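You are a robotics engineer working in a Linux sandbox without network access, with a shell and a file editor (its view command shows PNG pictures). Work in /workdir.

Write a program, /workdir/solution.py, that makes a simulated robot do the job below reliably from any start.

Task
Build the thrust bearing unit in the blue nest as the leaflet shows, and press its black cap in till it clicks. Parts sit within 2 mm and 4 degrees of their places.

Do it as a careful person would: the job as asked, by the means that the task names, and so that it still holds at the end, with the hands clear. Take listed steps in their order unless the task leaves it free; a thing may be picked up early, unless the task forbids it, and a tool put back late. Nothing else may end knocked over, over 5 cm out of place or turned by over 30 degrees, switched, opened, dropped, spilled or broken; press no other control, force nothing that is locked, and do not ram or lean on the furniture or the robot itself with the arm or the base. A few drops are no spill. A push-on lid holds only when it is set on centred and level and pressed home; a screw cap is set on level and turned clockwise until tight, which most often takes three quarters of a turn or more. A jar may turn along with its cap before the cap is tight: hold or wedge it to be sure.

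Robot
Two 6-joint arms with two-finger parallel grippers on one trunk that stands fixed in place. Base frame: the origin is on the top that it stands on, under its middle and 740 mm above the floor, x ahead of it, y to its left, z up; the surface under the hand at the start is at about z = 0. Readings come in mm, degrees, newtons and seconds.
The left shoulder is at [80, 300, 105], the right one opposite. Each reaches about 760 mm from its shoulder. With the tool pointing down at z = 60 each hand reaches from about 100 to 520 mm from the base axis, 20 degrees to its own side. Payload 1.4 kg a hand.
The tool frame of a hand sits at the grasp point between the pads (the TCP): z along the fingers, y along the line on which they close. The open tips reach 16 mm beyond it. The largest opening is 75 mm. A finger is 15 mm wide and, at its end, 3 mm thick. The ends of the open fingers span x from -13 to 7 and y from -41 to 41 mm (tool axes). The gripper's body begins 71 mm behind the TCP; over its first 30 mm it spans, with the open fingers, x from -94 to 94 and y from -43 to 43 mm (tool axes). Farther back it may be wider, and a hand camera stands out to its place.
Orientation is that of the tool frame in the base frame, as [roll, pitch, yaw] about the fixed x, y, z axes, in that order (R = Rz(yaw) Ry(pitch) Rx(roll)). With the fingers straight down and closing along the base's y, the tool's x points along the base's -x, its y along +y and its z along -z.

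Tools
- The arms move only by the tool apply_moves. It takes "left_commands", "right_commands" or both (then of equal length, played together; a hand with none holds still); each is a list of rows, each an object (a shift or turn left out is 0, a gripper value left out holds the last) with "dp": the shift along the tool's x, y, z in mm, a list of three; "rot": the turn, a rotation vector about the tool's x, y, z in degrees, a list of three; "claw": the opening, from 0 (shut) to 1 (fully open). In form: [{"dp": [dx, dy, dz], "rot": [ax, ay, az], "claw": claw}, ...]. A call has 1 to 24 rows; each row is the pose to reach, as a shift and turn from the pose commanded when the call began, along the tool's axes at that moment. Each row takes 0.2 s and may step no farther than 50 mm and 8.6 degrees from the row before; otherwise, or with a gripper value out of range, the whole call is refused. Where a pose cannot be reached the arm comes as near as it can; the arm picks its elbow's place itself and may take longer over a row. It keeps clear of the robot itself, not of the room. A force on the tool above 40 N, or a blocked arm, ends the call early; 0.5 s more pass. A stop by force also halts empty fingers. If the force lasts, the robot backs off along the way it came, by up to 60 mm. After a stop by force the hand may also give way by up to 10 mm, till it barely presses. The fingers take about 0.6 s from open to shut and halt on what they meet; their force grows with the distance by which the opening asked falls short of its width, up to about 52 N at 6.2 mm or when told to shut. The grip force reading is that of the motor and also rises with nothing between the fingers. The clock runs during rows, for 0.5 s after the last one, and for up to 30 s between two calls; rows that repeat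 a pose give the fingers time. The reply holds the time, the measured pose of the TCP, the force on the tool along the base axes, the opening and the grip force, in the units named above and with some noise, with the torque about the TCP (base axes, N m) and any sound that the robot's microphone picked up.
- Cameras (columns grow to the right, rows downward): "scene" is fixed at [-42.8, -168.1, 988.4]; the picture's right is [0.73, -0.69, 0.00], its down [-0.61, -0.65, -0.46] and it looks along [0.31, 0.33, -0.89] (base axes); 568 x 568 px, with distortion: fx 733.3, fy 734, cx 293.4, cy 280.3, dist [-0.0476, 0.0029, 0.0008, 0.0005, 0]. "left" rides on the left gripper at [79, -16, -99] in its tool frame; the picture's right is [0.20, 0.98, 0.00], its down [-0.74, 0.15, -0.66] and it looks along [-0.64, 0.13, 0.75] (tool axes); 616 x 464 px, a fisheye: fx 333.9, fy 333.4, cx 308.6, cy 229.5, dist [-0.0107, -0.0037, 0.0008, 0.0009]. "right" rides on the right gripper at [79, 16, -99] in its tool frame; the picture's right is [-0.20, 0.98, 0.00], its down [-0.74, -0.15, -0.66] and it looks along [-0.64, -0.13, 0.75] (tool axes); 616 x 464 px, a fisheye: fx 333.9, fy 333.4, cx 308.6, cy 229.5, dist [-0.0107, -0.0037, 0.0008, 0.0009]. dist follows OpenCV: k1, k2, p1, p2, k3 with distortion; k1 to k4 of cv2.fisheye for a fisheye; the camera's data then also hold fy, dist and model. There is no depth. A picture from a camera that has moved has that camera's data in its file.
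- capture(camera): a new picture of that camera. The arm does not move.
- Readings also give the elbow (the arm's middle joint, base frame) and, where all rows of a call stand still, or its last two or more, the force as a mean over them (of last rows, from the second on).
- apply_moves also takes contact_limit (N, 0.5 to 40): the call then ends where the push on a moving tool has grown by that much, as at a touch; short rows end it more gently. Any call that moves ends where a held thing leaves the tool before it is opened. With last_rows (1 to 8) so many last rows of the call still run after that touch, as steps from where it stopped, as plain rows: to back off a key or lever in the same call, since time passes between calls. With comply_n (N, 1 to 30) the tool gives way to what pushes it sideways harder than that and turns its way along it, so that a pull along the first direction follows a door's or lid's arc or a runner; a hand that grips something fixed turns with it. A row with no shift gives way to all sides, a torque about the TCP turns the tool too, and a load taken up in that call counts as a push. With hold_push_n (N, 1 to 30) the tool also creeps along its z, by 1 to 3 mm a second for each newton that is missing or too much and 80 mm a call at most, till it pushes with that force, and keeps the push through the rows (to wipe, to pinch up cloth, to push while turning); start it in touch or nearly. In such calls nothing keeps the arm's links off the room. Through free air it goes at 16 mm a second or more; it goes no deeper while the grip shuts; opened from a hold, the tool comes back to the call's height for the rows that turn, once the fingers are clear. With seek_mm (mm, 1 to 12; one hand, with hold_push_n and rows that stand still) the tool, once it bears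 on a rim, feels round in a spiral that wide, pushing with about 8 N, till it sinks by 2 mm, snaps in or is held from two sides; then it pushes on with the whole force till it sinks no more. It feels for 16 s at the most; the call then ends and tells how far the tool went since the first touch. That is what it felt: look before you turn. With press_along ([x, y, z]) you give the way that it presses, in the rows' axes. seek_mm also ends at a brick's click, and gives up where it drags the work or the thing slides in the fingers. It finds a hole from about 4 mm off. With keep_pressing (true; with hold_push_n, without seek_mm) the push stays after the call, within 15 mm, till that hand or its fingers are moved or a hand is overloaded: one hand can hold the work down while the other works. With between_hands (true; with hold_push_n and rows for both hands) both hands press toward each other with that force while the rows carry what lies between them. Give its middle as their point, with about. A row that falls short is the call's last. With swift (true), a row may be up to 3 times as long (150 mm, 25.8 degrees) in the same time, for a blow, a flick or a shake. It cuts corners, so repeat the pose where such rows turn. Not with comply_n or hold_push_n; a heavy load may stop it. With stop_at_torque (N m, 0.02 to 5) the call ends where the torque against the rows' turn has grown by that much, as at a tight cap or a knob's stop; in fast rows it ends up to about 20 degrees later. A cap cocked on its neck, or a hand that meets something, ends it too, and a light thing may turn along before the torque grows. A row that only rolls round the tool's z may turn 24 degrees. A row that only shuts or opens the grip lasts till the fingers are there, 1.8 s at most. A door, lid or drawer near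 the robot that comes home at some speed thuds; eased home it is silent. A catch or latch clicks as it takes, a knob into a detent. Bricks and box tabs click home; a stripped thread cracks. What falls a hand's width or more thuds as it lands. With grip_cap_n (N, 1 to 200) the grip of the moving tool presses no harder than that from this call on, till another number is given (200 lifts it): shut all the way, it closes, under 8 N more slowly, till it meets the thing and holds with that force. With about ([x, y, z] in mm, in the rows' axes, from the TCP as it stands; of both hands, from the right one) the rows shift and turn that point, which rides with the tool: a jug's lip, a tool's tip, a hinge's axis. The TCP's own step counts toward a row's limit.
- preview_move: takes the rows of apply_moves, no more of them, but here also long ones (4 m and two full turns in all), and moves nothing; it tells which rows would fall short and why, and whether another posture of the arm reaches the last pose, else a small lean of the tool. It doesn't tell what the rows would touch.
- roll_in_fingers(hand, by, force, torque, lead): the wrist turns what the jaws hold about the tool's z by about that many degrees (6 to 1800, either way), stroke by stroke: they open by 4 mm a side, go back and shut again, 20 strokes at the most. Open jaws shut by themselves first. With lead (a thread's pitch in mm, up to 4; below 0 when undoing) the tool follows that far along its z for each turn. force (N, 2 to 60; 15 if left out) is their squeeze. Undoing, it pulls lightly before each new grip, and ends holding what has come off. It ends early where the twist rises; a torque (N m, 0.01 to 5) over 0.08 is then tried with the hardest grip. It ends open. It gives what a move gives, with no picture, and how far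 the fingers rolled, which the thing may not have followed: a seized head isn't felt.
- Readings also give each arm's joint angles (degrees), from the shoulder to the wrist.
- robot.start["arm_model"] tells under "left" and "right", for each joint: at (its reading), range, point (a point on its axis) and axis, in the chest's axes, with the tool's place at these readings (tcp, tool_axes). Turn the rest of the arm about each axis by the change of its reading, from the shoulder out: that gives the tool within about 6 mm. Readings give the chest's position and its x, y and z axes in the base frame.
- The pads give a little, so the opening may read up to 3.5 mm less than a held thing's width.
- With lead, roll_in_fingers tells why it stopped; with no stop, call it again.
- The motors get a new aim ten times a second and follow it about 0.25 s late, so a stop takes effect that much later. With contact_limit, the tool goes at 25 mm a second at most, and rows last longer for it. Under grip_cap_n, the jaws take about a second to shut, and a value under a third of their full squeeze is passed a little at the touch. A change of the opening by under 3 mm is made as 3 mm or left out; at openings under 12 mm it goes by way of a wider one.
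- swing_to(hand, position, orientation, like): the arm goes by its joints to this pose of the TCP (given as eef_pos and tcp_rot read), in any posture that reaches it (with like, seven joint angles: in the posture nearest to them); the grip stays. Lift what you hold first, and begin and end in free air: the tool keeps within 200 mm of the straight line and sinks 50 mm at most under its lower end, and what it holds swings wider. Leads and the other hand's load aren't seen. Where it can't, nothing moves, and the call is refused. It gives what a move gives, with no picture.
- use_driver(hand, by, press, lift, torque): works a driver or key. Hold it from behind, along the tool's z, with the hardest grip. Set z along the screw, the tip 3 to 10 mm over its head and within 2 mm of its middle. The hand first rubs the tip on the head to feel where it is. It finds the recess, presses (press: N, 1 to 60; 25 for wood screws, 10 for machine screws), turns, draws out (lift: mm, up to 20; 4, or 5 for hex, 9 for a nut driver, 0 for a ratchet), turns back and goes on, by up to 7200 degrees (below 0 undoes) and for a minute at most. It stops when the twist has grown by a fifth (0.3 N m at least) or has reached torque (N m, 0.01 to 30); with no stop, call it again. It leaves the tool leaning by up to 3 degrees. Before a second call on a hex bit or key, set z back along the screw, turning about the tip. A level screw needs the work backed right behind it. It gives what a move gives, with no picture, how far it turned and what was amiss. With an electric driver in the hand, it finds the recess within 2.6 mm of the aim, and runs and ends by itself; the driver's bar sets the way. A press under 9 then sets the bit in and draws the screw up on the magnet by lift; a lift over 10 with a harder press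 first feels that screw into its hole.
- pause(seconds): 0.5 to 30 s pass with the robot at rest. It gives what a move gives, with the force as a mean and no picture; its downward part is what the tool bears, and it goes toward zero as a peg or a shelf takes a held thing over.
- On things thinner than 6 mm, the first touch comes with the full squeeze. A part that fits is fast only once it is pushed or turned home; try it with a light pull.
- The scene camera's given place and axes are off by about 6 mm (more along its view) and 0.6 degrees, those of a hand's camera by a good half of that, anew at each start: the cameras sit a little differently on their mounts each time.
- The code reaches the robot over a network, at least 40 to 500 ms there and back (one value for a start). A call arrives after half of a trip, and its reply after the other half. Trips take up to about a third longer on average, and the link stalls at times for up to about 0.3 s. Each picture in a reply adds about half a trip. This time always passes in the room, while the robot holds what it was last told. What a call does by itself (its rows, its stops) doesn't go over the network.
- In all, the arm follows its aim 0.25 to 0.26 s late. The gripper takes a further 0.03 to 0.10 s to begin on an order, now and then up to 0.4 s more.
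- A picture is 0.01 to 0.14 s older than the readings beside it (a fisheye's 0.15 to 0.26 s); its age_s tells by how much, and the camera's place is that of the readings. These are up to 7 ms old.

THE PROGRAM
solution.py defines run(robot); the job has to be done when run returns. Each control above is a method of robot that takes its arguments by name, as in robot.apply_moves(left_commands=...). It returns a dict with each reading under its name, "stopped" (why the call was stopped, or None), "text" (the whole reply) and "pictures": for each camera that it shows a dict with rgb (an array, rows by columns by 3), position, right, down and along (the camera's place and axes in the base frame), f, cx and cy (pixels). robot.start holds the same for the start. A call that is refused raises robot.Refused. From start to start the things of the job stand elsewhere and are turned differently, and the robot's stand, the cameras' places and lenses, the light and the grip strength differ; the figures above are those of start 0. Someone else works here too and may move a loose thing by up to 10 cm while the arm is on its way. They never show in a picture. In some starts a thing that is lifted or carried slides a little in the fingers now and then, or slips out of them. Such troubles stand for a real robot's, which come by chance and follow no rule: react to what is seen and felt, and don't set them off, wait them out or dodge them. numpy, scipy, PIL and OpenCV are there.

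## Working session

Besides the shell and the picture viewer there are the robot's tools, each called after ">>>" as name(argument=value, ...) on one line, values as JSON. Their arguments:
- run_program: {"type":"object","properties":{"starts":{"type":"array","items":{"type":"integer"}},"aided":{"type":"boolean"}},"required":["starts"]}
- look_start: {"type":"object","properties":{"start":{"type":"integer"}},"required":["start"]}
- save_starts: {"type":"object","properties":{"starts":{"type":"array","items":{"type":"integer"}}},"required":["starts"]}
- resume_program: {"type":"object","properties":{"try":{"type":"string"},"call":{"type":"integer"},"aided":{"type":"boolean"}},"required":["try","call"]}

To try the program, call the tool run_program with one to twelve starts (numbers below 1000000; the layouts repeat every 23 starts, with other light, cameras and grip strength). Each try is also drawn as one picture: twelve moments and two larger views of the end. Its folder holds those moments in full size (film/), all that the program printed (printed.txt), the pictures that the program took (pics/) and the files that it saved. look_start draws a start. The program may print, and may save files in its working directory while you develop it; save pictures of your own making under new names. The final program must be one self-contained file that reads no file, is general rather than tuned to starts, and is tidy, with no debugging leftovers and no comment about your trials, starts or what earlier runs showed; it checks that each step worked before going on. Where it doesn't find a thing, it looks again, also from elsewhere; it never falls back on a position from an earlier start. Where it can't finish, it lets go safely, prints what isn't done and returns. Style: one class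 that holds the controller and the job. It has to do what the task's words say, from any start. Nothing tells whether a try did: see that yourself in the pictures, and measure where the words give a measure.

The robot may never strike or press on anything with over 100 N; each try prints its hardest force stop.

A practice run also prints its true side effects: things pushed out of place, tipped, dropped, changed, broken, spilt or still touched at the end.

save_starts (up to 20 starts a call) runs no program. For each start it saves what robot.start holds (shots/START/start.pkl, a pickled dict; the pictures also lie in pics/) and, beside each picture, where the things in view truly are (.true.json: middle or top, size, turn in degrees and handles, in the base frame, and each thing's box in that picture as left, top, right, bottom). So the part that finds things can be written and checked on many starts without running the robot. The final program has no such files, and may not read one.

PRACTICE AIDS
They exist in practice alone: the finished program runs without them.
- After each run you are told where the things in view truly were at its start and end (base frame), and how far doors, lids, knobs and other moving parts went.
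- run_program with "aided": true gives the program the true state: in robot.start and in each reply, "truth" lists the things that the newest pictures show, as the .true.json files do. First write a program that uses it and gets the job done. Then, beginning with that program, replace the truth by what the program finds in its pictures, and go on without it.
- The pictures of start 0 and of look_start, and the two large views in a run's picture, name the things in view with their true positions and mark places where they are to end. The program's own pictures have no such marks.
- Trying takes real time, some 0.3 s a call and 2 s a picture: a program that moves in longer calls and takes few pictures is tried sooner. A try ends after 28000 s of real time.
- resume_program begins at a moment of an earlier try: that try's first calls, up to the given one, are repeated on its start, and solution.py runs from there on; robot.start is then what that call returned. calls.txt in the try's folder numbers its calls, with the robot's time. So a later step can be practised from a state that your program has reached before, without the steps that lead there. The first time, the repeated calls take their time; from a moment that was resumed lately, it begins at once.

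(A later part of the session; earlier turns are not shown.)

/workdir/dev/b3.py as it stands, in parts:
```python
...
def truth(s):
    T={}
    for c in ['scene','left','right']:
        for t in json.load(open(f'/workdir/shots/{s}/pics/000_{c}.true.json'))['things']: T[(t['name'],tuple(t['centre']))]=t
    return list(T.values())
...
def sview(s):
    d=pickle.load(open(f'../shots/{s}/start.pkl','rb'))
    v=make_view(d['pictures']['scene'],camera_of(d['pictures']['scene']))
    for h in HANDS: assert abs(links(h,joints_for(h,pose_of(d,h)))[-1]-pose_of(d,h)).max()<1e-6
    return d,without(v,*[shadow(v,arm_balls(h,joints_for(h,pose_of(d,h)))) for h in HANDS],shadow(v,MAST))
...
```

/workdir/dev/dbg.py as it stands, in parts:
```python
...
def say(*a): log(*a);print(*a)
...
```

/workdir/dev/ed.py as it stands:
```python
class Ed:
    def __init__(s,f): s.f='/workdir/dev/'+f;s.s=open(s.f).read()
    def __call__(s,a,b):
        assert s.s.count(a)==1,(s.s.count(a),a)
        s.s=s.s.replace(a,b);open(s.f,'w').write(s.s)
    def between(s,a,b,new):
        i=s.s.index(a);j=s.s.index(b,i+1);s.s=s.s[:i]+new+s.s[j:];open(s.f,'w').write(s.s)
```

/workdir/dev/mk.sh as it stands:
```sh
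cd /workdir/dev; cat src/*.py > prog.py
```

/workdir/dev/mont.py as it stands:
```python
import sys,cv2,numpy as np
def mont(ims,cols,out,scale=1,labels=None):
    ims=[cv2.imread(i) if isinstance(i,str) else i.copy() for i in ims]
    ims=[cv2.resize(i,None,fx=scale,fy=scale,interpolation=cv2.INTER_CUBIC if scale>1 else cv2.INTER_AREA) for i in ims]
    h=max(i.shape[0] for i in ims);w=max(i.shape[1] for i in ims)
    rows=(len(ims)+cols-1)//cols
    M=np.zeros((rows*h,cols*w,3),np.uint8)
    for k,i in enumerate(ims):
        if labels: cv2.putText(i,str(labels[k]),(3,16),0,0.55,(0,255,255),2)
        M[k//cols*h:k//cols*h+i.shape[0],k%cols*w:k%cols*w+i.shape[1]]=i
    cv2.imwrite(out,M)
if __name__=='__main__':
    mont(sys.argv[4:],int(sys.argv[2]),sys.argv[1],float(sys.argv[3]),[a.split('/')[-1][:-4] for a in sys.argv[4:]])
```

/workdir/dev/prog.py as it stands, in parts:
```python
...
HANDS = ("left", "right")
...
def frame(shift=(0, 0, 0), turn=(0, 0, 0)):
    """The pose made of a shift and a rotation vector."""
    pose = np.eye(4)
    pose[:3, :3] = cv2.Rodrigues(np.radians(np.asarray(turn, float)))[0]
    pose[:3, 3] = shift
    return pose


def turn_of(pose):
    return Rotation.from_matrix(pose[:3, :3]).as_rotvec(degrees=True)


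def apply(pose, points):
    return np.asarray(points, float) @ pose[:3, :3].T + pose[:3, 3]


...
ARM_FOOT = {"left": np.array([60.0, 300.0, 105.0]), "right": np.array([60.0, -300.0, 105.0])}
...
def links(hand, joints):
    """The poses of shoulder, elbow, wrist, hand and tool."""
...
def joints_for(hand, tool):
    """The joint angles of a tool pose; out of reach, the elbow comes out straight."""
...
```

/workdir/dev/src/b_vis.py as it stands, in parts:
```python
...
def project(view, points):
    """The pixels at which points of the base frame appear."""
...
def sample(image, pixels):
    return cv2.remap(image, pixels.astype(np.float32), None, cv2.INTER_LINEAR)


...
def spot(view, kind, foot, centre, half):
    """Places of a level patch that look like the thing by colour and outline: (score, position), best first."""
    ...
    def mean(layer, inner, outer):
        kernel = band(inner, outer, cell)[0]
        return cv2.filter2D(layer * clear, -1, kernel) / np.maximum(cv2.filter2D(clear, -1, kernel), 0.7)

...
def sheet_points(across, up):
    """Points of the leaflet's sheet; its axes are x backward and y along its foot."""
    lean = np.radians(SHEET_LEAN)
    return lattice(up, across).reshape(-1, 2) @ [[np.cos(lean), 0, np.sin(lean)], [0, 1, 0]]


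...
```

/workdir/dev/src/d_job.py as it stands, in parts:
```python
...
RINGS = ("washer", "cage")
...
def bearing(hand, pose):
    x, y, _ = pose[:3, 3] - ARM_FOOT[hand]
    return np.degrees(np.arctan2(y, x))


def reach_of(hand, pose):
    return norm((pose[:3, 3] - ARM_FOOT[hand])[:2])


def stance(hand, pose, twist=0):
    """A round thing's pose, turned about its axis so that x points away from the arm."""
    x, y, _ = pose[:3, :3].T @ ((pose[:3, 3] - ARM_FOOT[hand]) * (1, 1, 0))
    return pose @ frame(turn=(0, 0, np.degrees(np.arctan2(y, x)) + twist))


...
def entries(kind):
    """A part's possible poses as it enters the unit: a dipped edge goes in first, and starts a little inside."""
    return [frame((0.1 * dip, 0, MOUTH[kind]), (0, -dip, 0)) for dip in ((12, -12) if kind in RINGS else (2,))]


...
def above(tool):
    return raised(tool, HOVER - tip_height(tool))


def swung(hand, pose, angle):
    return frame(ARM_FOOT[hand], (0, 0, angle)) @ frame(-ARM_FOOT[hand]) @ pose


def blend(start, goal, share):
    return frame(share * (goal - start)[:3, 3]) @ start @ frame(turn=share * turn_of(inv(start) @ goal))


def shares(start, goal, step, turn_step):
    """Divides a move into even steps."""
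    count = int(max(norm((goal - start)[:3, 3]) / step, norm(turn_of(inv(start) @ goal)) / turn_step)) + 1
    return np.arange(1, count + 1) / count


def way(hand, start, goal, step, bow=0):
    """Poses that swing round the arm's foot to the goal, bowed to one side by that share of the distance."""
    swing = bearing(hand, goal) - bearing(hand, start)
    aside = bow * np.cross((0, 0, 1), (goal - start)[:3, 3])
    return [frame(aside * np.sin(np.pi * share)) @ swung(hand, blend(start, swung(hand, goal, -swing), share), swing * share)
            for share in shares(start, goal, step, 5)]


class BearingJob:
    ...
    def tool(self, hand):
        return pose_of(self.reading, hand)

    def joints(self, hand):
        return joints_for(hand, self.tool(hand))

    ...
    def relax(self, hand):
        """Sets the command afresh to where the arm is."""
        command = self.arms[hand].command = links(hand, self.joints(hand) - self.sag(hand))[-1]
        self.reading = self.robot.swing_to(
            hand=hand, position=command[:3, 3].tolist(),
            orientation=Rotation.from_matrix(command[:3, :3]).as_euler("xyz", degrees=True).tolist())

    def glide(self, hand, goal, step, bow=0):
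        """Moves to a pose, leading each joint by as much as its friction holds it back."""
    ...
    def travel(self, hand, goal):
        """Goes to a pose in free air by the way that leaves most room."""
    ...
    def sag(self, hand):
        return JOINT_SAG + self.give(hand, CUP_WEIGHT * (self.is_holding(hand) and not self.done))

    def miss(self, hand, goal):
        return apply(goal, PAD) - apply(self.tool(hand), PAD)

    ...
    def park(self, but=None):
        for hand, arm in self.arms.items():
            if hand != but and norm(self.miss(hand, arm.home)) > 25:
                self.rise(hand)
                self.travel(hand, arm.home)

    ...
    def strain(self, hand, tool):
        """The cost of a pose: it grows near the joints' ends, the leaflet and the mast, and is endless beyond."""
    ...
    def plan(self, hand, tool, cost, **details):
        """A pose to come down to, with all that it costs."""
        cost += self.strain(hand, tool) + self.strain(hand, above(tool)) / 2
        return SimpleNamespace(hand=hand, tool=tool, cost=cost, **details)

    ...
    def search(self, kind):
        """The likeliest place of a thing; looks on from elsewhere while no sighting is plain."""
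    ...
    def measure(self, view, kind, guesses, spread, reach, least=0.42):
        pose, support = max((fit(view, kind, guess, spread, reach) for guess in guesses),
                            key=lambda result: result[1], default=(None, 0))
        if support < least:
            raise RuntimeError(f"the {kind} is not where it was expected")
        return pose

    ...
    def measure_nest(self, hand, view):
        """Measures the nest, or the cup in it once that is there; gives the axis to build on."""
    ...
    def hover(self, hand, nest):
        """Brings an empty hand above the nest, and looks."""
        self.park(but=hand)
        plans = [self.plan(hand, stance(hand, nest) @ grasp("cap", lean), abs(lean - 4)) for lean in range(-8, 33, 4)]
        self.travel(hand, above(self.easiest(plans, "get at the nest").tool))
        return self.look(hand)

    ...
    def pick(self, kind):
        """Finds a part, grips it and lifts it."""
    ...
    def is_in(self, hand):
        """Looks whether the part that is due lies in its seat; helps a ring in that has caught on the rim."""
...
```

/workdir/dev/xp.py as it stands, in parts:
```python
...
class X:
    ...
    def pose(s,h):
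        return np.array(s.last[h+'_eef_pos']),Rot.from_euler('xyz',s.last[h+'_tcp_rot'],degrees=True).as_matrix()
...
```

```bash
cd /workdir/runs; head -60 016_start4/log.txt | cut -c1-260
```

```text
  c6 glide left [230.  298.4 125. ] bow 0 miss [-0.7  1.1  0.7] dq [ 0.2 -0.7  0.3 -0.2 -0.1  0.3]
  c8 glide right [ 230.  -298.2  125. ] bow 0 miss [-1.8 -0.   2.6] dq [-0.1 -0.9  0.   0.3 -0.1  0. ]
LEAF raw [16.7 31.1] 1.3 shift [0. 0.]
    seen# 1 nest radial [(0.8, 295, 167, 0)]
    seen# 2 nest fisheye []
    seen# 3 nest fisheye []
    seen# 4 nest radial [(0.8, 295, 167, 0)]
    seen# 5 nest fisheye [(0.85, 277, 155, 0)]
    seen# 6 nest fisheye []
SEARCH c13 nest [277. 155.   0.]
PLAN c14 get at the nest right [276.  153.   38.5] lean 20  twist  cost 16 strain 0 previews 1
  c15 glide right [276.  153.   89.1] bow 0.1 miss [ 8.5 -6.6 23.3] dq [-0.6 -1.7 -2.1  2.2  2.6  3.2]
   !refused 16 swing_to it found no way there; nothing moved
TROUBLE c16 done=0 it found no way there; nothing moved
    seen# 7 nest radial []
    seen# 8 nest fisheye []
    seen# 9 nest fisheye []
  c17 glide right [ 230.  -298.2  125. ] bow -0.1 miss [ 30.8   4.2 -14.4] dq [ 2.3  8.1 -3.1 -3.8  0.8 -2.5]
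TROUBLE c18 done=0 the right hand fell short of where it was sent
    seen# 10 nest radial []
    seen# 11 nest fisheye []
    seen# 12 nest fisheye []
  c19 glide right [ 230.  -298.2  125. ] bow 0 miss [1.2 0.1 0.7] dq [-0.1 -0.7  0.2 -0.5 -0.1  0.1]
    seen# 13 nest radial [(0.39, 494, 198, 0)]
    seen# 14 nest fisheye []
    seen# 15 nest fisheye []
  c24 glide left [222.9 184.  155. ] bow 0 miss [-1.1 -2.4 -1.7] dq [-0.1  0.2  0.3 -0.3  0.7 -0.1]
    seen# 16 nest radial []
    seen# 17 nest fisheye [(0.4, 445, 144, 0), (0.32, 530, 260, 0), (0.23, 470, 84, 0)]
  c28 glide left [126.9 111.5 155. ] bow 0 miss [ 0.2 -0.1  2.9] dq [ 0.1 -0.2 -0.5  0.4 -0.  -0.1]
    seen# 18 nest radial []
    seen# 19 nest fisheye [(0.42, 451, 173, 0), (0.21, 499, 224, 0)]
  c32 glide left [230.  298.4 125. ] bow 0 miss [0.7 2.3 2.6] dq [-0.1 -0.3 -0.4  0.2 -0.8  0.5]
  c34 glide right [ 126.7 -111.4  155. ] bow 0 miss [-2.   0.6 -3.1] dq [ 0.4  0.5  0.3 -0.2 -0.2  0. ]
    seen# 20 nest radial [(0.39, 494, 198, 0)]
    seen# 21 nest fisheye []
  c38 glide right [ 230.  -298.2  125. ] bow 0 miss [-0.6 -0.2  0.9] dq [ 0.1 -0.1 -0.1  0.2  0.1 -0.4]
  c40 glide left [234.  398.6 155. ] bow 0 miss [0.2 0.9 0.8] dq [ 0.2 -0.  -0.2  0.   0.   0.1]
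    seen# 22 nest radial [(0.39, 494, 198, 0)]
    seen# 23 nest fisheye [(0.35, 548, 243, 0), (0.34, 448, 152, 0), (0.26, 469, 195, 0)]
  c44 glide left [161.4 472.4 155. ] bow 0 miss [-1.4  0.6 -0.8] dq [ 0.   0.   0.2 -0.1 -0.5 -0.1]
    seen# 24 nest radial [(0.39, 494, 198, 0)]
    seen# 25 nest fisheye []
SEARCH c47 nest [451. 173.   0.]
  c48 glide left [230.  298.4 125. ] bow 0 miss [-0.2 -1.6  0. ] dq [ 0.1  0.1 -0.   0.1  0.7  0.3]
PLAN c50 get at the nest left [452.5 172.5  38.6] lean 4  twist  cost 0 strain 0 previews 1
  c51 glide left [452.5 172.5  88.4] bow 0 miss [0.8 0.9 5.5] dq [-0.1 -0.8  0.  -0.1 -0.6 -0.1]
    fit#26 c53 nest sup 0.37 at [527.8 165.4  -4.1] tilt [3.4 5.2] d [11.6  3.7 -4.1] [ 6.  -1.8 -3. ]
TROUBLE c53 done=0 neither hand could get at the nest
    seen# 27 nest radial []
    seen# 28 nest fisheye []
    seen# 29 nest fisheye []
  c54 glide left [230.  298.4 125. ] bow 0 miss [-1.  -0.1  2.5] dq [-0.1 -0.8 -0.1  0.3  0.   0.4]
    seen# 30 nest radial [(0.39, 632, 201, 0), (0.29, 556, 96, 0)]
    seen# 31 nest fisheye []
    seen# 32 nest fisheye []
  c59 glide left [222.9 184.  155. ] bow 0 miss [-0.3 -2.1 -1.4] dq [ 0.   0.4  0.  -0.2  0.7  0.1]
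    seen# 33 nest radial [(0.21, 490, 122, 0)]
    seen# 34 nest fisheye [(0.28, 521, 77, 0), (0.21, 473, 120, 0)]
  c63 glide left [126.9 111.5 155. ] bow 0 miss [ 0.6 -0.   2.3] dq [ 0.  -0.3 -0.3  0.1 -0.2 -0.2]
```

View /workdir/runs/016_start4/film.png

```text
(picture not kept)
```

```bash
cd /workdir/dev; ls ../runs/016_start4; python3 - <<'E'
from ed import Ed
e=Ed('src/d_job.py')
e.between('def way(','class BearingJob','''def way(hand, stops, step):
    """Poses that swing round the arm's foot from stop to stop."""
    poses = stops[:1]
    for start, goal in zip(stops, stops[1:]):
        swing = bearing(hand, goal) - bearing(hand, start)
        poses += [swung(hand, blend(start, swung(hand, goal, -swing), share), swing * share)
                  for share in shares(start, goal, step, 5)]
    return poses


def drawn_in(hand, pose, reach):
    """The pose moved toward the arm's foot till it is within that reach."""
    return frame((pose[:3, 3] - ARM_FOOT[hand]) * (1, 1, 0) * min(reach / reach_of(hand, pose) - 1, 0)) @ pose


''')
e('''                self.relax(hand)
                raise RuntimeError(stop or''','''                arm.command = self.tool(hand)
                self.relax(hand)
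                raise RuntimeError(stop or''')
e.between('    def relax(','    def glide(','''    def relax(self, hand):
        """Sets the command afresh to where the arm is."""
        command = links(hand, self.joints(hand) - self.sag(hand))[-1]
        with suppress(self.robot.Refused):
            self.reading = self.robot.swing_to(
                hand=hand, position=command[:3, 3].tolist(),
                orientation=Rotation.from_matrix(command[:3, :3]).as_euler("xyz", degrees=True).tolist())
            self.arms[hand].command = command

''')
e("def glide(self, hand, goal, step, bow=0):","def glide(self, hand, goal, step, by=()):")
e('''        arm, start = self.arms[hand], self.tool(hand)
        path = np.array([joints_for(hand, pose) for pose in [start] + way(hand, start, goal, step, bow)])''','''        arm = self.arms[hand]
        path = np.array([joints_for(hand, pose) for pose in way(hand, [self.tool(hand), *by, goal], step)])''')
e.between('''        """Goes to a pose in free air by''','''        self.relax(hand)
        if norm(self.miss(hand, goal)) > 25''','''        """Goes to a pose in free air."""
        self.glide(hand, goal, 30, self.detour(hand, goal))
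''')
e('''    def is_reached(''','''    def detour(self, hand, goal):
        """The stops on the easiest way to a pose: none, or such that the arm swings where it is drawn in."""
        start = self.tool(hand)
        swing = bearing(hand, goal) - bearing(hand, start)
        routes = [[], [swung(hand, start, swing)], [swung(hand, goal, -swing)],
                  *[[drawn_in(hand, end, reach) for end in (start, goal)] for reach in (350, 290, 230)],
                  [swung(hand, self.arms[hand].home, bearing(hand, end) - bearing(hand, self.arms[hand].home))
                   for end in (start, goal)]]
        costs = [sum(6 + self.strain(hand, pose) for pose in way(hand, [start, *stops, goal], 30)[1:]) for stops in routes]
        if min(costs) == np.inf:
            raise RuntimeError(f"the {hand} hand has no free way")
        return routes[np.argmin(costs)]

    def is_reached(''')
e("route = way(hand, self.tool(hand), above(tool), 60)","route = way(hand, [self.tool(hand), above(tool)], 60)")
e("2 * max(25 - sheet_gap, 0)","max(55 - sheet_gap, 0) ** 2 / 30")
e("min([150] + [plan","min([110] + [plan")
e("            nest=None) for hand in HANDS}","            nest=None, knows_nest=False) for hand in HANDS}")
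e('''        nest = self.arms[hand].nest
        tools = [] if nest is None else [(stance(hand, nest) @ entry @ inv(held), entry) for entry in entries(kind)]''','''        tools = [(stance(hand, self.arms[hand].nest) @ entry @ inv(held), entry) for entry in entries(kind)]''')
e("level = np.eye(4) if self.arms[hand].nest is None else frame(turn=turn_of(self.arms[hand].nest))","level = frame(turn=turn_of(self.arms[hand].nest))")
e("[arm.nest[:3, 3] for arm in self.arms.values() if kind in RINGS and arm.nest is not None]","[arm.nest[:3, 3] for arm in self.arms.values() if kind in RINGS]")
e.between('    def find_nest(','    def pick(','''    def learn_nest(self, hand, place):
        """Measures the nest for the first time with a hand; each arm reads its place a little differently."""
        view = self.hover(hand, frame(place))
        guesses = [frame(found, (0, 0, yaw)) for _, found in spot(view, "nest", 0, place, (30, 30))[:1]
                   for yaw in range(0, 180, 15)]
        self.arms[hand].nest = self.measure(view, "nest", guesses, (8, 8, 10, 3, 3, 8), 20, 0.5)
        self.arms[hand].knows_nest = True

    def find_nest(self):
        """Finds the nest, measures it with the nearer hand and lines the scene camera up with that."""
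        place = self.search("nest")
        self.ruled_out.append(place)
        self.near_hand = min(HANDS, key=lambda hand: reach_of(hand, frame(place)))
        self.learn_nest(self.near_hand, place)
        middle = self.arms[self.near_hand].nest[:3, 3] * (1, 1, 0)
        for arm in self.arms.values():
            arm.nest = arm.nest if arm.knows_nest else frame(middle)
        for _, seen in spot(self.bench, "nest", 0, middle, (30, 30))[:1]:
            self.scene_shift = frame((middle - seen).clip(-40, 40))
        self.leaflet, self.ruled_out = self.scene_shift @ self.leaflet, []
        return True

''')
e('''        self.park(but=hand)
        self.travel(hand, above(plan.tool))''','''        if plan.goes_on and not self.arms[hand].knows_nest:
            self.learn_nest(hand, self.arms[hand].nest[:3, 3])
        self.park(but=hand)
        self.travel(hand, above(plan.tool))''')
e("lean=lean, twist=twist))","lean=lean, twist=twist, goes_on=onward < 110))")
e('''        load = self.load
        gap =''','''        load = self.load
        if not self.arms[hand].knows_nest:
            raise RuntimeError(f"the {hand} hand can't get at the nest")
        gap =''')
e('''        nests = {other: arm.nest for other, arm in self.arms.items() if arm.nest is not None}
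        taker = min(nests, key=lambda other: reach_of(other, nests[other]))
''','''        taker = self.near_hand
''')
e('''            hands = [hand for hand in (self.last_hand, *HANDS) if self.arms[hand].nest is not None]
            seated = self.is_in(hands[0])
''','''            seated = self.is_in(self.last_hand if self.arms[self.last_hand].knows_nest else self.near_hand)
''')
e('''        nests = {hand: arm.nest for hand, arm in self.arms.items() if arm.nest is not None}
        hand = min(nests, key=lambda hand: reach_of(hand, nests[hand]))
        axis = self.measure_nest(hand, self.hover(hand, nests[hand]))''','''        hand = self.near_hand
        axis = self.measure_nest(hand, self.hover(hand, self.arms[hand].nest))''')
e("view = self.hover(hand, nests[hand])","view = self.hover(hand, self.arms[hand].nest)")
e("self.load = self.last_hand = None","self.load = self.near_hand = self.last_hand = None")
e=Ed('dbg.py')
e("def glide(s,hand,goal,step,bow=0):\n            r=super().glide(hand,goal,step,bow)","def glide(s,hand,goal,step,by=()):\n            st=max(s.strain(hand,p) for p in way(hand,[s.tool(hand),*by,goal],30));r=super().glide(hand,goal,step,by)")
e("'bow',bow,","'by',[int(reach_of(hand,b)) for b in by],'strain %.0f'%st,")
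e("        say('END calls'","""        try:
            spy.capture(camera='scene')
            say('MOVED',[(k,(np.array(spy.truth[k]['centre'])-spy.first[k]['centre']).tolist(),spy.truth[k]['yaw']-spy.first[k]['yaw']) for k in('leaflet','peg board') if k in spy.first and norm(np.array(spy.truth[k]['centre'])-spy.first[k]['centre'])>1.5])
        except Exception as e: say('x',e)
        say('END calls'""")
e("s.truth={};s.take","s.truth={};s.first={};s.take")
e("s.truth[t['name']]=t","s.truth[t['name']]=t;s.first.setdefault(t['name'],t)")
E
sh mk.sh; python3 -c "import dbg"; cd ../runs; grep -hE "PLAN|LEAF" 016_start{1,9,11,18,19}/log.txt | grep -v "get at" | cut -c1-150; grep -h PUSH 016*/log.txt
```

```text
calls.txt
film
film.png
fits.pkl
log.txt
pics
printed.txt
solution.py
LEAF raw [9.9 4. ] 0.6 shift [0. 0.]
LEAF shifted [ 7.8 -5. ] 0.6 shift [-6.5 -6.5]
PLAN c29 take the cup left [332.2  80.5  31.6] lean 4 4 twist 0 cost 11 strain 0 previews 1
PLAN c33 take the cup left [310.2  73.5  31.3] lean 6 4 twist 0 cost 11 strain 0 previews 1
PLAN c50 put the cup in as it is held left [267.2 148.2  44.7] lean 6  twist  cost 2 strain 0 previews 1
PLAN c73 take the washer left [391.4 267.2  37.5] lean -4 -4 twist 0 cost 11 strain 0 previews 1
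PLAN c77 take the washer left [386.3 266.7  35.5] lean -4 -4 twist 0 cost 11 strain 0 previews 1
PLAN c91 put the washer in as it is held left [266.3 149.7  50.7] lean 8  twist  cost 0 strain 0 previews 1
PLAN c110 take the cage left [521.7 352.9  38.7] lean 16 16 twist 0 cost 18 strain 0 previews 1
PLAN c114 take the cage left [514.1 348.3  39.8] lean 17 16 twist 0 cost 18 strain 0 previews 1
PLAN c135 put the cage in as it is held left [265.9 149.5  49.4] lean 4  twist  cost 4 strain 0 previews 1
PLAN c161 take the washer left [452.  321.6  37.7] lean 0 0 twist 0 cost 15 strain 0 previews 1
PLAN c165 take the washer left [452.6 308.9  36.7] lean 1 0 twist 0 cost 12 strain 0 previews 1
PLAN c180 put the washer in as it is held left [264.7 150.4  50.5] lean 11  twist  cost 3 strain 0 previews 1
PLAN c207 take the cap left [  59.1 -106.    38.6] lean 4 4 twist -15 cost 15 strain 0 previews 1
PLAN c212 take the cap left [ 54.  -98.7  45. ] lean 6 4 twist -15 cost 15 strain 0 previews 1
PLAN c230 put the cap in as it is held left [266.7 150.7  68.1] lean 7  twist  cost 1 strain 0 previews 1
PLAN c248 press the cap left [270.9 147.6  77.4] lean 9  twist  cost 0 strain 0 previews 1
LEAF raw [12.6  3.5] -0.9 shift [0. 0.]
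LEAF shifted [ 1.5 12.8] -0.9 shift [-0.5 14.5]
PLAN c23 take the cup left [393.9 148.4  31.6] lean 4 4 twist 0 cost 12 strain 0 previews 1
PLAN c27 take the cup left [398.7 143.8  29.9] lean 4 4 twist 0 cost 12 strain 0 previews 1
PLAN c43 put the cup in as it is held left [341.4 229.6  43.8] lean 6  twist  cost 2 strain 0 previews 1
PLAN c69 take the washer left [438.4 377.5  37.7] lean 0 0 twist 0 cost 11 strain 0 previews 1
PLAN c73 take the washer left [435.8 374.3  35.7] lean -0 0 twist 0 cost 11 strain 0 previews 1
PLAN c89 put the washer in as it is held left [341.  228.2  49.2] lean 11  twist  cost 3 strain 0 previews 1
PLAN c109 take the cage left [579.9 415.3  38.3] lean 24 24 twist 0 cost 22 strain 0 previews 1
PLAN c113 take the cage left [578.4 410.9  37.1] lean 24 24 twist 0 cost 22 strain 0 previews 1
PLAN c144 take the cage left [579.5 408.3  38.3] lean 24 24 twist 0 cost 22 strain 0 previews 1
PLAN c148 take the cage left [579.5 410.2  36.5] lean 24 24 twist 0 cost 22 strain 0 previews 1
PLAN c173 put the cage in as it is held left [339.2 229.   49.3] lean 12  twist  cost 4 strain 0 previews 1
PLAN c195 take the washer left [507.3 396.   37.7] lean 20 20 twist 0 cost 18 strain 0 previews 1
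PLAN c199 take the washer left [506.2 392.4  35.3] lean 20 20 twist 0 cost 18 strain 0 previews 1
PLAN c223 put the washer in as it is held left [341.2 228.6  48.8] lean 7  twist  cost 1 strain 0 previews 1
PLAN c247 take the cap left [119.8 -23.5  38.6] lean 4 4 twist 0 cost 11 strain 0 previews 1
PLAN c252 take the cap left [125.9 -29.3  44.2] lean 4 4 twist 0 cost 11 strain 0 previews 1
PLAN c268 take the cap left [116.8  29.   38.6] lean 4 4 twist 0 cost 10 strain 0 previews 1
PLAN c273 take the cap left [121.8  22.8  42.9] lean 3 4 twist 0 cost 10 strain 0 previews 1
PLAN c289 put the cap in as it is held left [341.2 227.2  66.9] lean 5  twist  cost 3 strain 0 previews 1
PLAN c310 press the cap left [346.8 226.6  76.2] lean 7  twist  cost 0 strain 0 previews 1
LEAF raw [6.9 7. ] 1.1 shift [0. 0.]
LEAF shifted [-2.8 -9.3] 1.1 shift [  4.  -18.5]
PLAN c23 take the cup right [ 445.  -334.1   31.6] lean 4 4 twist 0 cost 12 strain 0 previews 1
PLAN c27 take the cup right [ 452.1 -338.2   28.6] lean 3 4 twist 0 cost 13 strain 0 previews 1
PLAN c45 put the cup in as it is held right [ 342.1 -229.3   43.7] lean 5  twist  cost 3 strain 0 previews 1
PLAN c66 take the washer right [ 224.9 -165.9   37.7] lean 0 0 twist 0 cost 8 strain 0 previews 1
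PLAN c70 take the washer right [ 212.1 -160.3   38.1] lean -1 0 twist 0 cost 8 strain 0 previews 1
PLAN c85 put the washer in as it is held right [ 341.9 -229.7   50.6] lean 11  twist  cost 3 strain 0 previews 1
PLAN c117 take the cage right [127.6 -33.1  38.5] lean 0 0 twist 0 cost 9 strain 0 previews 1
PLAN c122 take the cage right [132.9 -30.7  45. ] lean 18 20 twist 0 cost 61 strain 0 previews 2
PLAN c142 put the cage in as it is held right [ 343.2 -229.4   50.8] lean 5  twist  cost 3 strain 0 previews 1
PLAN c168 take the washer right [182.3 -99.4  37.7] lean 0 0 twist 0 cost 8 strain 0 previews 1
PLAN c172 take the washer right [173.5 -93.2  40.3] lean -1 0 twist 0 cost 8 strain 0 previews 1
PLAN c187 put the washer in as it is held right [ 341.9 -228.5   49.3] lean 10  twist  cost 2 strain 0 previews 1
PLAN c196 take the washer right [ 255.9 -123.3   37.7] lean 0 0 twist 0 cost 9 strain 0 previews 1
PLAN c200 take the washer right [ 216.8 -105.9   25.2] lean -2 0 twist -15 cost 52 strain 0 previews 1
PLAN c238 put the washer in as it is held right [ 343.2 -228.4   51.1] lean 9  twist  cost 1 strain 0 previews 1
PLAN c247 take the washer right [ 330.8 -204.6   37.7] lean 0 0 twist 0 cost 9 strain 0 previews 1
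PLAN c251 take the washer right [ 288.  -157.9    9.4] lean 1 0 twist -60 cost 21 strain 0 previews 1
PLAN c289 put the washer in as it is held right [ 342.  -229.1   52.4] lean 8  twist  cost 0 strain 0 previews 1
PLAN c323 take the cap right [ 629.  -339.7   37.8] lean 32 32 twist 0 cost 45 strain 0 previews 1
PLAN c327 take the cap right [ 628.9 -338.6   34.7] lean 35 36 twist 0 cost 50 strain 0 previews 1
PLAN c341 put the cap in as it is held right [ 335.8 -229.9   67.8] lean 36  twist  cost 28 strain 0 previews 1
PLAN c367 press the cap right [ 348.5 -226.5   76.9] lean 6  twist  cost 0 strain 0 previews 1
LEAF raw [8.6 5.1] -0.5 shift [0. 0.]
LEAF shifted [10.7  7.5] -0.5 shift [-2.   2.5]
PLAN c29 take the cup right [406.   87.3  31.5] lean 20 20 twist 0 cost 38 strain 0 previews 1
PLAN c33 take the cup right [400.5 104.3  39.7] lean 24 20 twist 0 cost 38 strain 0 previews 1
PLAN c54 put the cup in as it is held right [500.  -10.   52.4] lean 26  twist  cost 18 strain 0 previews 1
PLAN c85 take the washer right [ 366.7 -124.2   37.9] lean 12 12 twist 0 cost 30 strain 0 previews 1
PLAN c89 take the washer right [ 362.6 -112.4   37.3] lean 16 12 twist 0 cost 30 strain 0 previews 1
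PLAN c107 put the washer in as it is held right [500.9 -10.3  56.8] lean 27  twist  cost 19 strain 0 previews 1
PLAN c135 take the cage right [ 215.3 -106.3   38.7] lean 12 12 twist 0 cost 28 strain 0 previews 1
PLAN c139 take the cage right [202.3 -91.   42.1] lean 16 12 twist 0 cost 28 strain 0 previews 1
PLAN c155 put the cage in as it is held right [498.8  -9.9  56.1] lean 27  twist  cost 19 strain 0 previews 1
PLAN c181 take the washer right [ 290.2 -115.2   37.9] lean 12 12 twist 0 cost 29 strain 0 previews 1
PLAN c185 take the washer right [ 283.7 -101.    37.9] lean 17 12 twist 0 cost 29 strain 0 previews 1
PLAN c197 put the washer in as it is held right [502.  -10.5  56.4] lean 28  twist  cost 20 strain 0 previews 1
PLAN c220 take the cap right [ 694.1 -159.    35.3] lean 52 52 twist 0 cost 179 strain 0 previews 1
PLAN c224 take the cap right [ 693.1 -158.4   50.1] lean 51 48 twist 0 cost 178 strain 0 previews 1
PLAN c245 set the cap down right [ 482.9 -246.    37.3] lean 47  twist  cost 30 strain 0 previews 1
PLAN c258 take the cap right [ 488.8 -245.1   38.5] lean 20 20 twist 0 cost 32 strain 0 previews 1
PLAN c262 take the cap right [ 497.2 -244.2   42.8] lean 23 20 twist 0 cost 33 strain 0 previews 1
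PLAN c275 take the cap right [ 585.8 -287.6   38.3] lean 24 24 twist 0 cost 39 strain 0 previews 1
PLAN c279 take the cap right [ 587.3 -287.1   44.9] lean 23 20 twist 0 cost 34 strain 0 previews 1
PLAN c296 put the cap in as it is held right [500.2 -11.2  75.1] lean 25  twist  cost 17 strain 0 previews 1
PLAN c325 press the cap right [503.4  -9.   84.7] lean 24  twist  cost 12 strain 0 previews 1
LEAF raw [-10.3  21.3] 0.8 shift [0. 0.]
LEAF shifted [-1.5  3.1] 0.8 shift [ -8.  -18.5]
PLAN c23 take the cup left [213.8 194.6  31.6] lean 4 4 twist 0 cost 8 strain 0 previews 1
PLAN c27 take the cup left [220.3 193.9  30.1] lean 5 4 twist 0 cost 8 strain 0 previews 1
PLAN c41 put the cup in as it is held left [341.1 225.5  43.7] lean 5  twist  cost 3 strain 0 previews 1
PLAN c65 take the washer left [511.8 409.5  37.7] lean 20 20 twist 0 cost 18 strain 0 previews 1
PLAN c69 take the washer left [517.1 408.5  36.7] lean 21 20 twist 0 cost 18 strain 0 previews 1
PLAN c86 put the washer in as it is held left [339.6 225.1  48.8] lean 8  twist  cost 0 strain 0 previews 1
PLAN c132 take the cage left [579.  443.4  38.1] lean 28 28 twist 0 cost 27 strain 0 previews 1
PLAN c136 take the cage left [583.3 441.   38.6] lean 29 28 twist 0 cost 27 strain 0 previews 1
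PLAN c160 put the cage in as it is held left [338.1 226.1  48.2] lean 15  twist  cost 7 strain 0 previews 1
PLAN c182 take the washer left [463.8 379.6  37.7] lean 20 20 twist 0 cost 17 strain 0 previews 1
PLAN c186 take the washer left [453.4 375.2  36.6] lean 0 0 twist 0 cost 16 strain 0 previews 1
PLAN c206 put the washer in as it is held left [339.7 225.2  49.1] lean 11  twist  cost 3 strain 0 previews 1
PLAN c230 take the cap left [171.2  92.1  38.6] lean 4 4 twist 0 cost 9 strain 0 previews 1
PLAN c235 take the cap left [224.8  73.5  41.3] lean 4 4 twist 0 cost 10 strain 0 previews 1
PLAN c255 put the cap in as it is held left [340.6 225.   66.9] lean 5  twist  cost 3 strain 0 previews 1
PLAN c276 press the cap left [346.  223.2  76.2] lean 8  twist  cost 0 strain 0 previews 1
PUSH c253 15 False [ 0.4  0.7 51.8]
PUSH c255 20 True [ 0.5  1.3 50.8]
PUSH c374 15 False [ 0.4  0.3 52.1]
PUSH c376 20 False [ 0.3  0.1 52.3]
PUSH c378 25 False [ 0.1  0.5 52.1]
PUSH c380 30 True [ 0.6  0.6 50.9]
PUSH c335 15 False [ 2.1  0.  52.4]
PUSH c337 20 True [ 1.6  0.5 51.3]
PUSH c282 15 False [ 0.1 -0.4 52. ]
PUSH c284 20 False [-0.2 -0.  52.2]
PUSH c286 25 True [ 0.   0.1 50.8]
PUSH c315 15 False [ 0.9 -0.1 52.5]
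PUSH c317 20 False [ 0.7 -0.7 52.2]
PUSH c319 25 False [ 0.5 -0.7 52.2]
PUSH c321 30 True [ 1.1 -0.8 51. ]
```

>>> run_program(starts=[4,0,2,3,5,6,7,8,12,14,15,17], aided=true)

```text
start 4: the program ran to its end; ended at 432 s after 300 calls; force stops 0; side effects: none; picture: runs/017_start4/film.png
truly, at the start (base frame, mm): plated bearing cup middle [151.0, -27.0, 14.0], turned -116.0 degrees; bearing washer middle [429.0, 221.0, 24.0], turned -150.0 degrees; roller cage middle [560.0, 298.0, 25.0], turned -150.0 degrees; bearing washer middle [495.0, 259.0, 24.0], turned -150.0 degrees; dust cap middle [339.0, 120.0, 17.0], turned 78.0 degrees; peg board middle [495.0, 259.0, 13.0], turned -150.0 degrees; leaflet middle [525.0, -3.0, 133.0], turned -136.0 degrees
truly, at the end (base frame, mm): plated bearing cup middle [268.0, 156.0, 20.0], turned -76.0 degrees; dust cap middle [268.0, 156.0, 34.0], turned 76.0 degrees; peg board middle [495.0, 260.0, 13.0], turned -150.0 degrees; leaflet middle [525.0, -3.0, 133.0], turned -136.0 degrees
TROUBLE c127 done=2 the cage is not where it was expected
The unit is built, and its cap has clicked in.
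MOVED []
END calls 300 time 431.5 done 5 clicked True

start 0: the program ran to its end; ended at 382 s after 301 calls; force stops 0; side effects: none; picture: runs/017_start0/film.png
truly, at the start (base frame, mm): plated bearing cup middle [132.0, 50.0, 14.0], turned 102.0 degrees; bearing washer middle [304.0, 173.0, 24.0], turned -104.0 degrees; roller cage middle [342.0, 320.0, 25.0], turned -104.0 degrees; bearing washer middle [323.0, 246.0, 24.0], turned -104.0 degrees; dust cap middle [305.0, -42.0, 17.0], turned -23.0 degrees; peg board middle [323.0, 246.0, 13.0], turned -104.0 degrees; leaflet middle [532.0, 167.0, 133.0], turned -84.0 degrees
truly, at the end (base frame, mm): plated bearing cup middle [280.0, 50.0, 20.0], turned 127.0 degrees; dust cap middle [280.0, 50.0, 34.0], turned -25.0 degrees; peg board middle [323.0, 246.0, 13.0], turned -104.0 degrees; leaflet middle [532.0, 167.0, 133.0], turned -84.0 degrees
The unit is built, and its cap has clicked in.
MOVED []
END calls 301 time 381.9 done 5 clicked True

start 2: the program ran to its end; ended at 350 s after 294 calls; force stops 0; side effects: none; picture: runs/017_start2/film.png
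truly, at the start (base frame, mm): plated bearing cup middle [253.0, -271.0, 14.0], turned 78.0 degrees; bearing washer middle [277.0, -123.0, 24.0], turned -63.0 degrees; roller cage middle [207.0, 12.0, 25.0], turned -63.0 degrees; bearing washer middle [242.0, -56.0, 24.0], turned -63.0 degrees; dust cap middle [526.0, -468.0, 17.0], turned 177.0 degrees; leaflet middle [586.0, -88.0, 133.0], turned -51.0 degrees; peg board middle [242.0, -56.0, 13.0], turned -63.0 degrees
truly, at the end (base frame, mm): plated bearing cup middle [339.0, -226.0, 20.0], turned 85.0 degrees; dust cap middle [339.0, -226.0, 34.0], turned -149.0 degrees; peg board middle [242.0, -56.0, 13.0], turned -63.0 degrees; leaflet middle [586.0, -88.0, 133.0], turned -51.0 degrees
The unit is built, and its cap has clicked in.
MOVED []
END calls 294 time 350.1 done 5 clicked True

start 3: the program ran to its end; ended at 359 s after 261 calls; force stops 0; side effects: none; picture: runs/017_start3/film.png
truly, at the start (base frame, mm): plated bearing cup middle [351.0, -96.0, 14.0], turned -29.0 degrees; bearing washer middle [259.0, 277.0, 24.0], turned -67.0 degrees; roller cage middle [201.0, 418.0, 25.0], turned -67.0 degrees; bearing washer middle [230.0, 348.0, 24.0], turned -67.0 degrees; dust cap middle [357.0, -276.0, 17.0], turned 144.0 degrees; peg board middle [230.0, 348.0, 13.0], turned -67.0 degrees; leaflet middle [516.0, 112.0, 133.0], turned -92.0 degrees
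truly, at the end (base frame, mm): plated bearing cup middle [280.0, 100.0, 20.0], turned -2.0 degrees; dust cap middle [280.0, 100.0, 34.0], turned -159.0 degrees; peg board middle [230.0, 348.0, 13.0], turned -67.0 degrees; leaflet middle [516.0, 112.0, 133.0], turned -92.0 degrees
The unit is built, and its cap has clicked in.
MOVED []
END calls 261 time 358.9 done 5 clicked True

start 5: the program ran to its end; ended at 380 s after 317 calls; force stops 0; side effects: none; picture: runs/017_start5/film.png
truly, at the start (base frame, mm): plated bearing cup middle [399.0, -179.0, 14.0], turned -79.0 degrees; bearing washer middle [276.0, -42.0, 24.0], turned -24.0 degrees; roller cage middle [137.0, 20.0, 25.0], turned -24.0 degrees; bearing washer middle [207.0, -11.0, 24.0], turned -24.0 degrees; dust cap middle [572.0, -323.0, 17.0], turned 140.0 degrees; leaflet middle [517.0, 4.0, 133.0], turned -55.0 degrees; peg board middle [207.0, -11.0, 13.0], turned -24.0 degrees
truly, at the end (base frame, mm): plated bearing cup middle [268.0, -156.0, 20.0], turned -53.0 degrees; bearing washer middle [268.0, -156.0, 27.0], turned -79.0 degrees; roller cage middle [268.0, -156.0, 22.0], turned -64.0 degrees; dust cap middle [268.0, -156.0, 34.0], turned -171.0 degrees; peg board middle [207.0, -11.0, 13.0], turned -24.0 degrees; leaflet middle [517.0, 4.0, 133.0], turned -55.0 degrees
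TROUBLE c200 done=3 stopped in row 6 (right hand): the held thing left the tool; the commanded pose is now the measured one
The unit is built, and its cap has clicked in.
MOVED []
END calls 317 time 379.6 done 5 clicked True

start 6: the program ran to its end; ended at 339 s after 258 calls; force stops 0; side effects: none; picture: runs/017_start6/film.png
truly, at the start (base frame, mm): plated bearing cup middle [353.0, -63.0, 14.0], turned 133.0 degrees; bearing washer middle [322.0, 179.0, 24.0], turned -69.0 degrees; roller cage middle [268.0, 321.0, 25.0], turned -69.0 degrees; bearing washer middle [295.0, 250.0, 24.0], turned -69.0 degrees; dust cap middle [283.0, -259.0, 17.0], turned -136.0 degrees; peg board middle [295.0, 250.0, 13.0], turned -69.0 degrees; leaflet middle [582.0, 45.0, 133.0], turned -70.0 degrees
truly, at the end (base frame, mm): plated bearing cup middle [280.0, 50.0, 20.0], turned 152.0 degrees; dust cap middle [280.0, 50.0, 34.0], turned -87.0 degrees; peg board middle [295.0, 250.0, 13.0], turned -69.0 degrees; leaflet middle [582.0, 45.0, 133.0], turned -70.0 degrees
The unit is built, and its cap has clicked in.
MOVED []
END calls 258 time 338.7 done 5 clicked True

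start 7: the program ran to its end; ended at 544 s after 330 calls; force stops 0; side effects: none; picture: runs/017_start7/film.png
truly, at the start (base frame, mm): plated bearing cup middle [181.0, -77.0, 14.0], turned 141.0 degrees; bearing washer middle [144.0, 61.0, 24.0], turned -117.0 degrees; roller cage middle [213.0, 196.0, 25.0], turned -117.0 degrees; bearing washer middle [179.0, 129.0, 24.0], turned -117.0 degrees; dust cap middle [288.0, -188.0, 17.0], turned -40.0 degrees; leaflet middle [597.0, -121.0, 133.0], turned -106.0 degrees; peg board middle [179.0, 129.0, 13.0], turned -117.0 degrees
truly, at the end (base frame, mm): plated bearing cup middle [280.0, -100.0, 20.0], turned 121.0 degrees; dust cap middle [280.0, -100.0, 34.0], turned 21.0 degrees; peg board middle [179.0, 129.0, 13.0], turned -117.0 degrees; leaflet middle [597.0, -121.0, 133.0], turned -106.0 degrees
TROUBLE c100 done=1 stopped in row 8 (left hand): the held thing left the tool; the commanded pose is now the measured one
TROUBLE c173 done=2 stopped in row 5 (left hand): the held thing left the tool; the commanded pose is now the measured one
The unit is built, and its cap has clicked in.
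MOVED []
END calls 330 time 542.7 done 5 clicked True

start 8: the program ran to its end; ended at 362 s after 289 calls; force stops 0; side effects: none; picture: runs/017_start8/film.png
truly, at the start (base frame, mm): plated bearing cup middle [211.0, -171.0, 14.0], turned -120.0 degrees; bearing washer middle [378.0, 142.0, 24.0], turned -69.0 degrees; roller cage middle [324.0, 284.0, 25.0], turned -69.0 degrees; bearing washer middle [351.0, 213.0, 24.0], turned -69.0 degrees; dust cap middle [384.0, -50.0, 17.0], turned 62.0 degrees; peg board middle [351.0, 213.0, 13.0], turned -69.0 degrees; leaflet middle [567.0, 96.0, 133.0], turned -92.0 degrees
truly, at the end (base frame, mm): plated bearing cup middle [280.0, 100.0, 20.0], turned -99.0 degrees; dust cap middle [280.0, 100.0, 34.0], turned 86.0 degrees; peg board middle [351.0, 213.0, 13.0], turned -69.0 degrees; leaflet middle [567.0, 96.0, 133.0], turned -92.0 degrees
The unit is built, and its cap has clicked in.
MOVED []
END calls 289 time 361.7 done 5 clicked True

start 12: the program ran to its end; ended at 421 s after 281 calls; force stops 0; side effects: none; picture: runs/017_start12/film.png
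truly, at the start (base frame, mm): plated bearing cup middle [317.0, -47.0, 14.0], turned -39.0 degrees; bearing washer middle [318.0, 225.0, 24.0], turned -76.0 degrees; roller cage middle [282.0, 372.0, 25.0], turned -76.0 degrees; bearing washer middle [300.0, 298.0, 24.0], turned -76.0 degrees; dust cap middle [235.0, -217.0, 17.0], turned 98.0 degrees; peg board middle [300.0, 298.0, 13.0], turned -76.0 degrees; leaflet middle [513.0, 141.0, 133.0], turned -89.0 degrees
truly, at the end (base frame, mm): plated bearing cup middle [280.0, 50.0, 20.0], turned -40.0 degrees; dust cap middle [280.0, 50.0, 34.0], turned 152.0 degrees; peg board middle [300.0, 298.0, 13.0], turned -76.0 degrees; leaflet middle [513.0, 141.0, 133.0], turned -89.0 degrees
The unit is built, and its cap has clicked in.
MOVED []
END calls 281 time 419.9 done 5 clicked True

start 14: the program ran to its end; ended at 371 s after 296 calls; force stops 0; side effects: none; picture: runs/017_start14/film.png
truly, at the start (base frame, mm): plated bearing cup middle [319.0, -48.0, 14.0], turned -110.0 degrees; bearing washer middle [291.0, 201.0, 24.0], turned -95.0 degrees; roller cage middle [304.0, 353.0, 25.0], turned -95.0 degrees; bearing washer middle [298.0, 277.0, 24.0], turned -95.0 degrees; dust cap middle [273.0, -255.0, 17.0], turned -68.0 degrees; peg board middle [298.0, 277.0, 13.0], turned -95.0 degrees; leaflet middle [522.0, -18.0, 133.0], turned -101.0 degrees
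truly, at the end (base frame, mm): plated bearing cup middle [230.0, 50.0, 20.0], turned -90.0 degrees; dust cap middle [230.0, 50.0, 34.0], turned -15.0 degrees; peg board middle [298.0, 277.0, 13.0], turned -95.0 degrees; leaflet middle [522.0, -18.0, 133.0], turned -101.0 degrees
The unit is built, and its cap has clicked in.
MOVED []
END calls 296 time 370.9 done 5 clicked True

start 15: the program ran to its end; ended at 356 s after 277 calls; force stops 0; side effects: none; picture: runs/017_start15/film.png
truly, at the start (base frame, mm): plated bearing cup middle [300.0, -132.0, 14.0], turned -174.0 degrees; bearing washer middle [183.0, 129.0, 24.0], turned -113.0 degrees; roller cage middle [244.0, 269.0, 25.0], turned -113.0 degrees; bearing washer middle [213.0, 199.0, 24.0], turned -113.0 degrees; dust cap middle [267.0, -339.0, 17.0], turned -14.0 degrees; peg board middle [213.0, 199.0, 13.0], turned -113.0 degrees; leaflet middle [558.0, 84.0, 133.0], turned -108.0 degrees
truly, at the end (base frame, mm): plated bearing cup middle [280.0, 0.0, 20.0], turned -170.0 degrees; dust cap middle [280.0, 0.0, 34.0], turned 33.0 degrees; peg board middle [213.0, 199.0, 13.0], turned -113.0 degrees; leaflet middle [558.0, 84.0, 133.0], turned -108.0 degrees
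The unit is built, and its cap has clicked in.
MOVED []
END calls 277 time 355.9 done 5 clicked True

start 17: the program ran to its end; ended at 313 s after 273 calls; force stops 0; side effects: none; picture: runs/017_start17/film.png
truly, at the start (base frame, mm): plated bearing cup middle [411.0, -177.0, 14.0], turned -61.0 degrees; bearing washer middle [276.0, -129.0, 24.0], turned -34.0 degrees; roller cage middle [150.0, -44.0, 25.0], turned -34.0 degrees; bearing washer middle [213.0, -86.0, 24.0], turned -34.0 degrees; dust cap middle [584.0, -296.0, 17.0], turned -126.0 degrees; peg board middle [213.0, -86.0, 13.0], turned -34.0 degrees; leaflet middle [541.0, 17.0, 133.0], turned -54.0 degrees
truly, at the end (base frame, mm): plated bearing cup middle [339.0, -226.0, 20.0], turned -65.0 degrees; dust cap middle [339.0, -226.0, 34.0], turned -138.0 degrees; peg board middle [213.0, -86.0, 13.0], turned -34.0 degrees; leaflet middle [541.0, 17.0, 133.0], turned -54.0 degrees
The unit is built, and its cap has clicked in.
MOVED []
END calls 273 time 313.1 done 5 clicked True
```

```bash
cd /workdir/dev; cat > l1.py <<'E'
from b3 import *
ims=[];R=[]
for s in S:
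    d,v=sview(s)
    th=[t for t in truth(s) if t['name']=='leaflet'][0]
    Lt=frame(th['centre'][:2]+[0],(0,0,th['yaw']+90))@frame((-95,0,0))
    P=apply(Lt,sheet_points(np.linspace(225,-225,900),np.linspace(310,-10,640))).reshape(640,900,3)
    px=project(v,P);vis=sample(v.clear,px).mean();area=cv2.contourArea(px[[0,0,-1,-1],[0,-1,-1,0]].astype(np.float32))
    R.append((vis**4*area,s,cv2.remap(v.lens['rgb'][...,::-1].copy(),px.astype(np.float32),None,cv2.INTER_CUBIC)))
R.sort(key=lambda r:-r[0]);mont([r[2] for r in R[:6]],2,'v.png',1,[r[1] for r in R[:6]])
E
python3 l1.py
```

```text
(no output)
```

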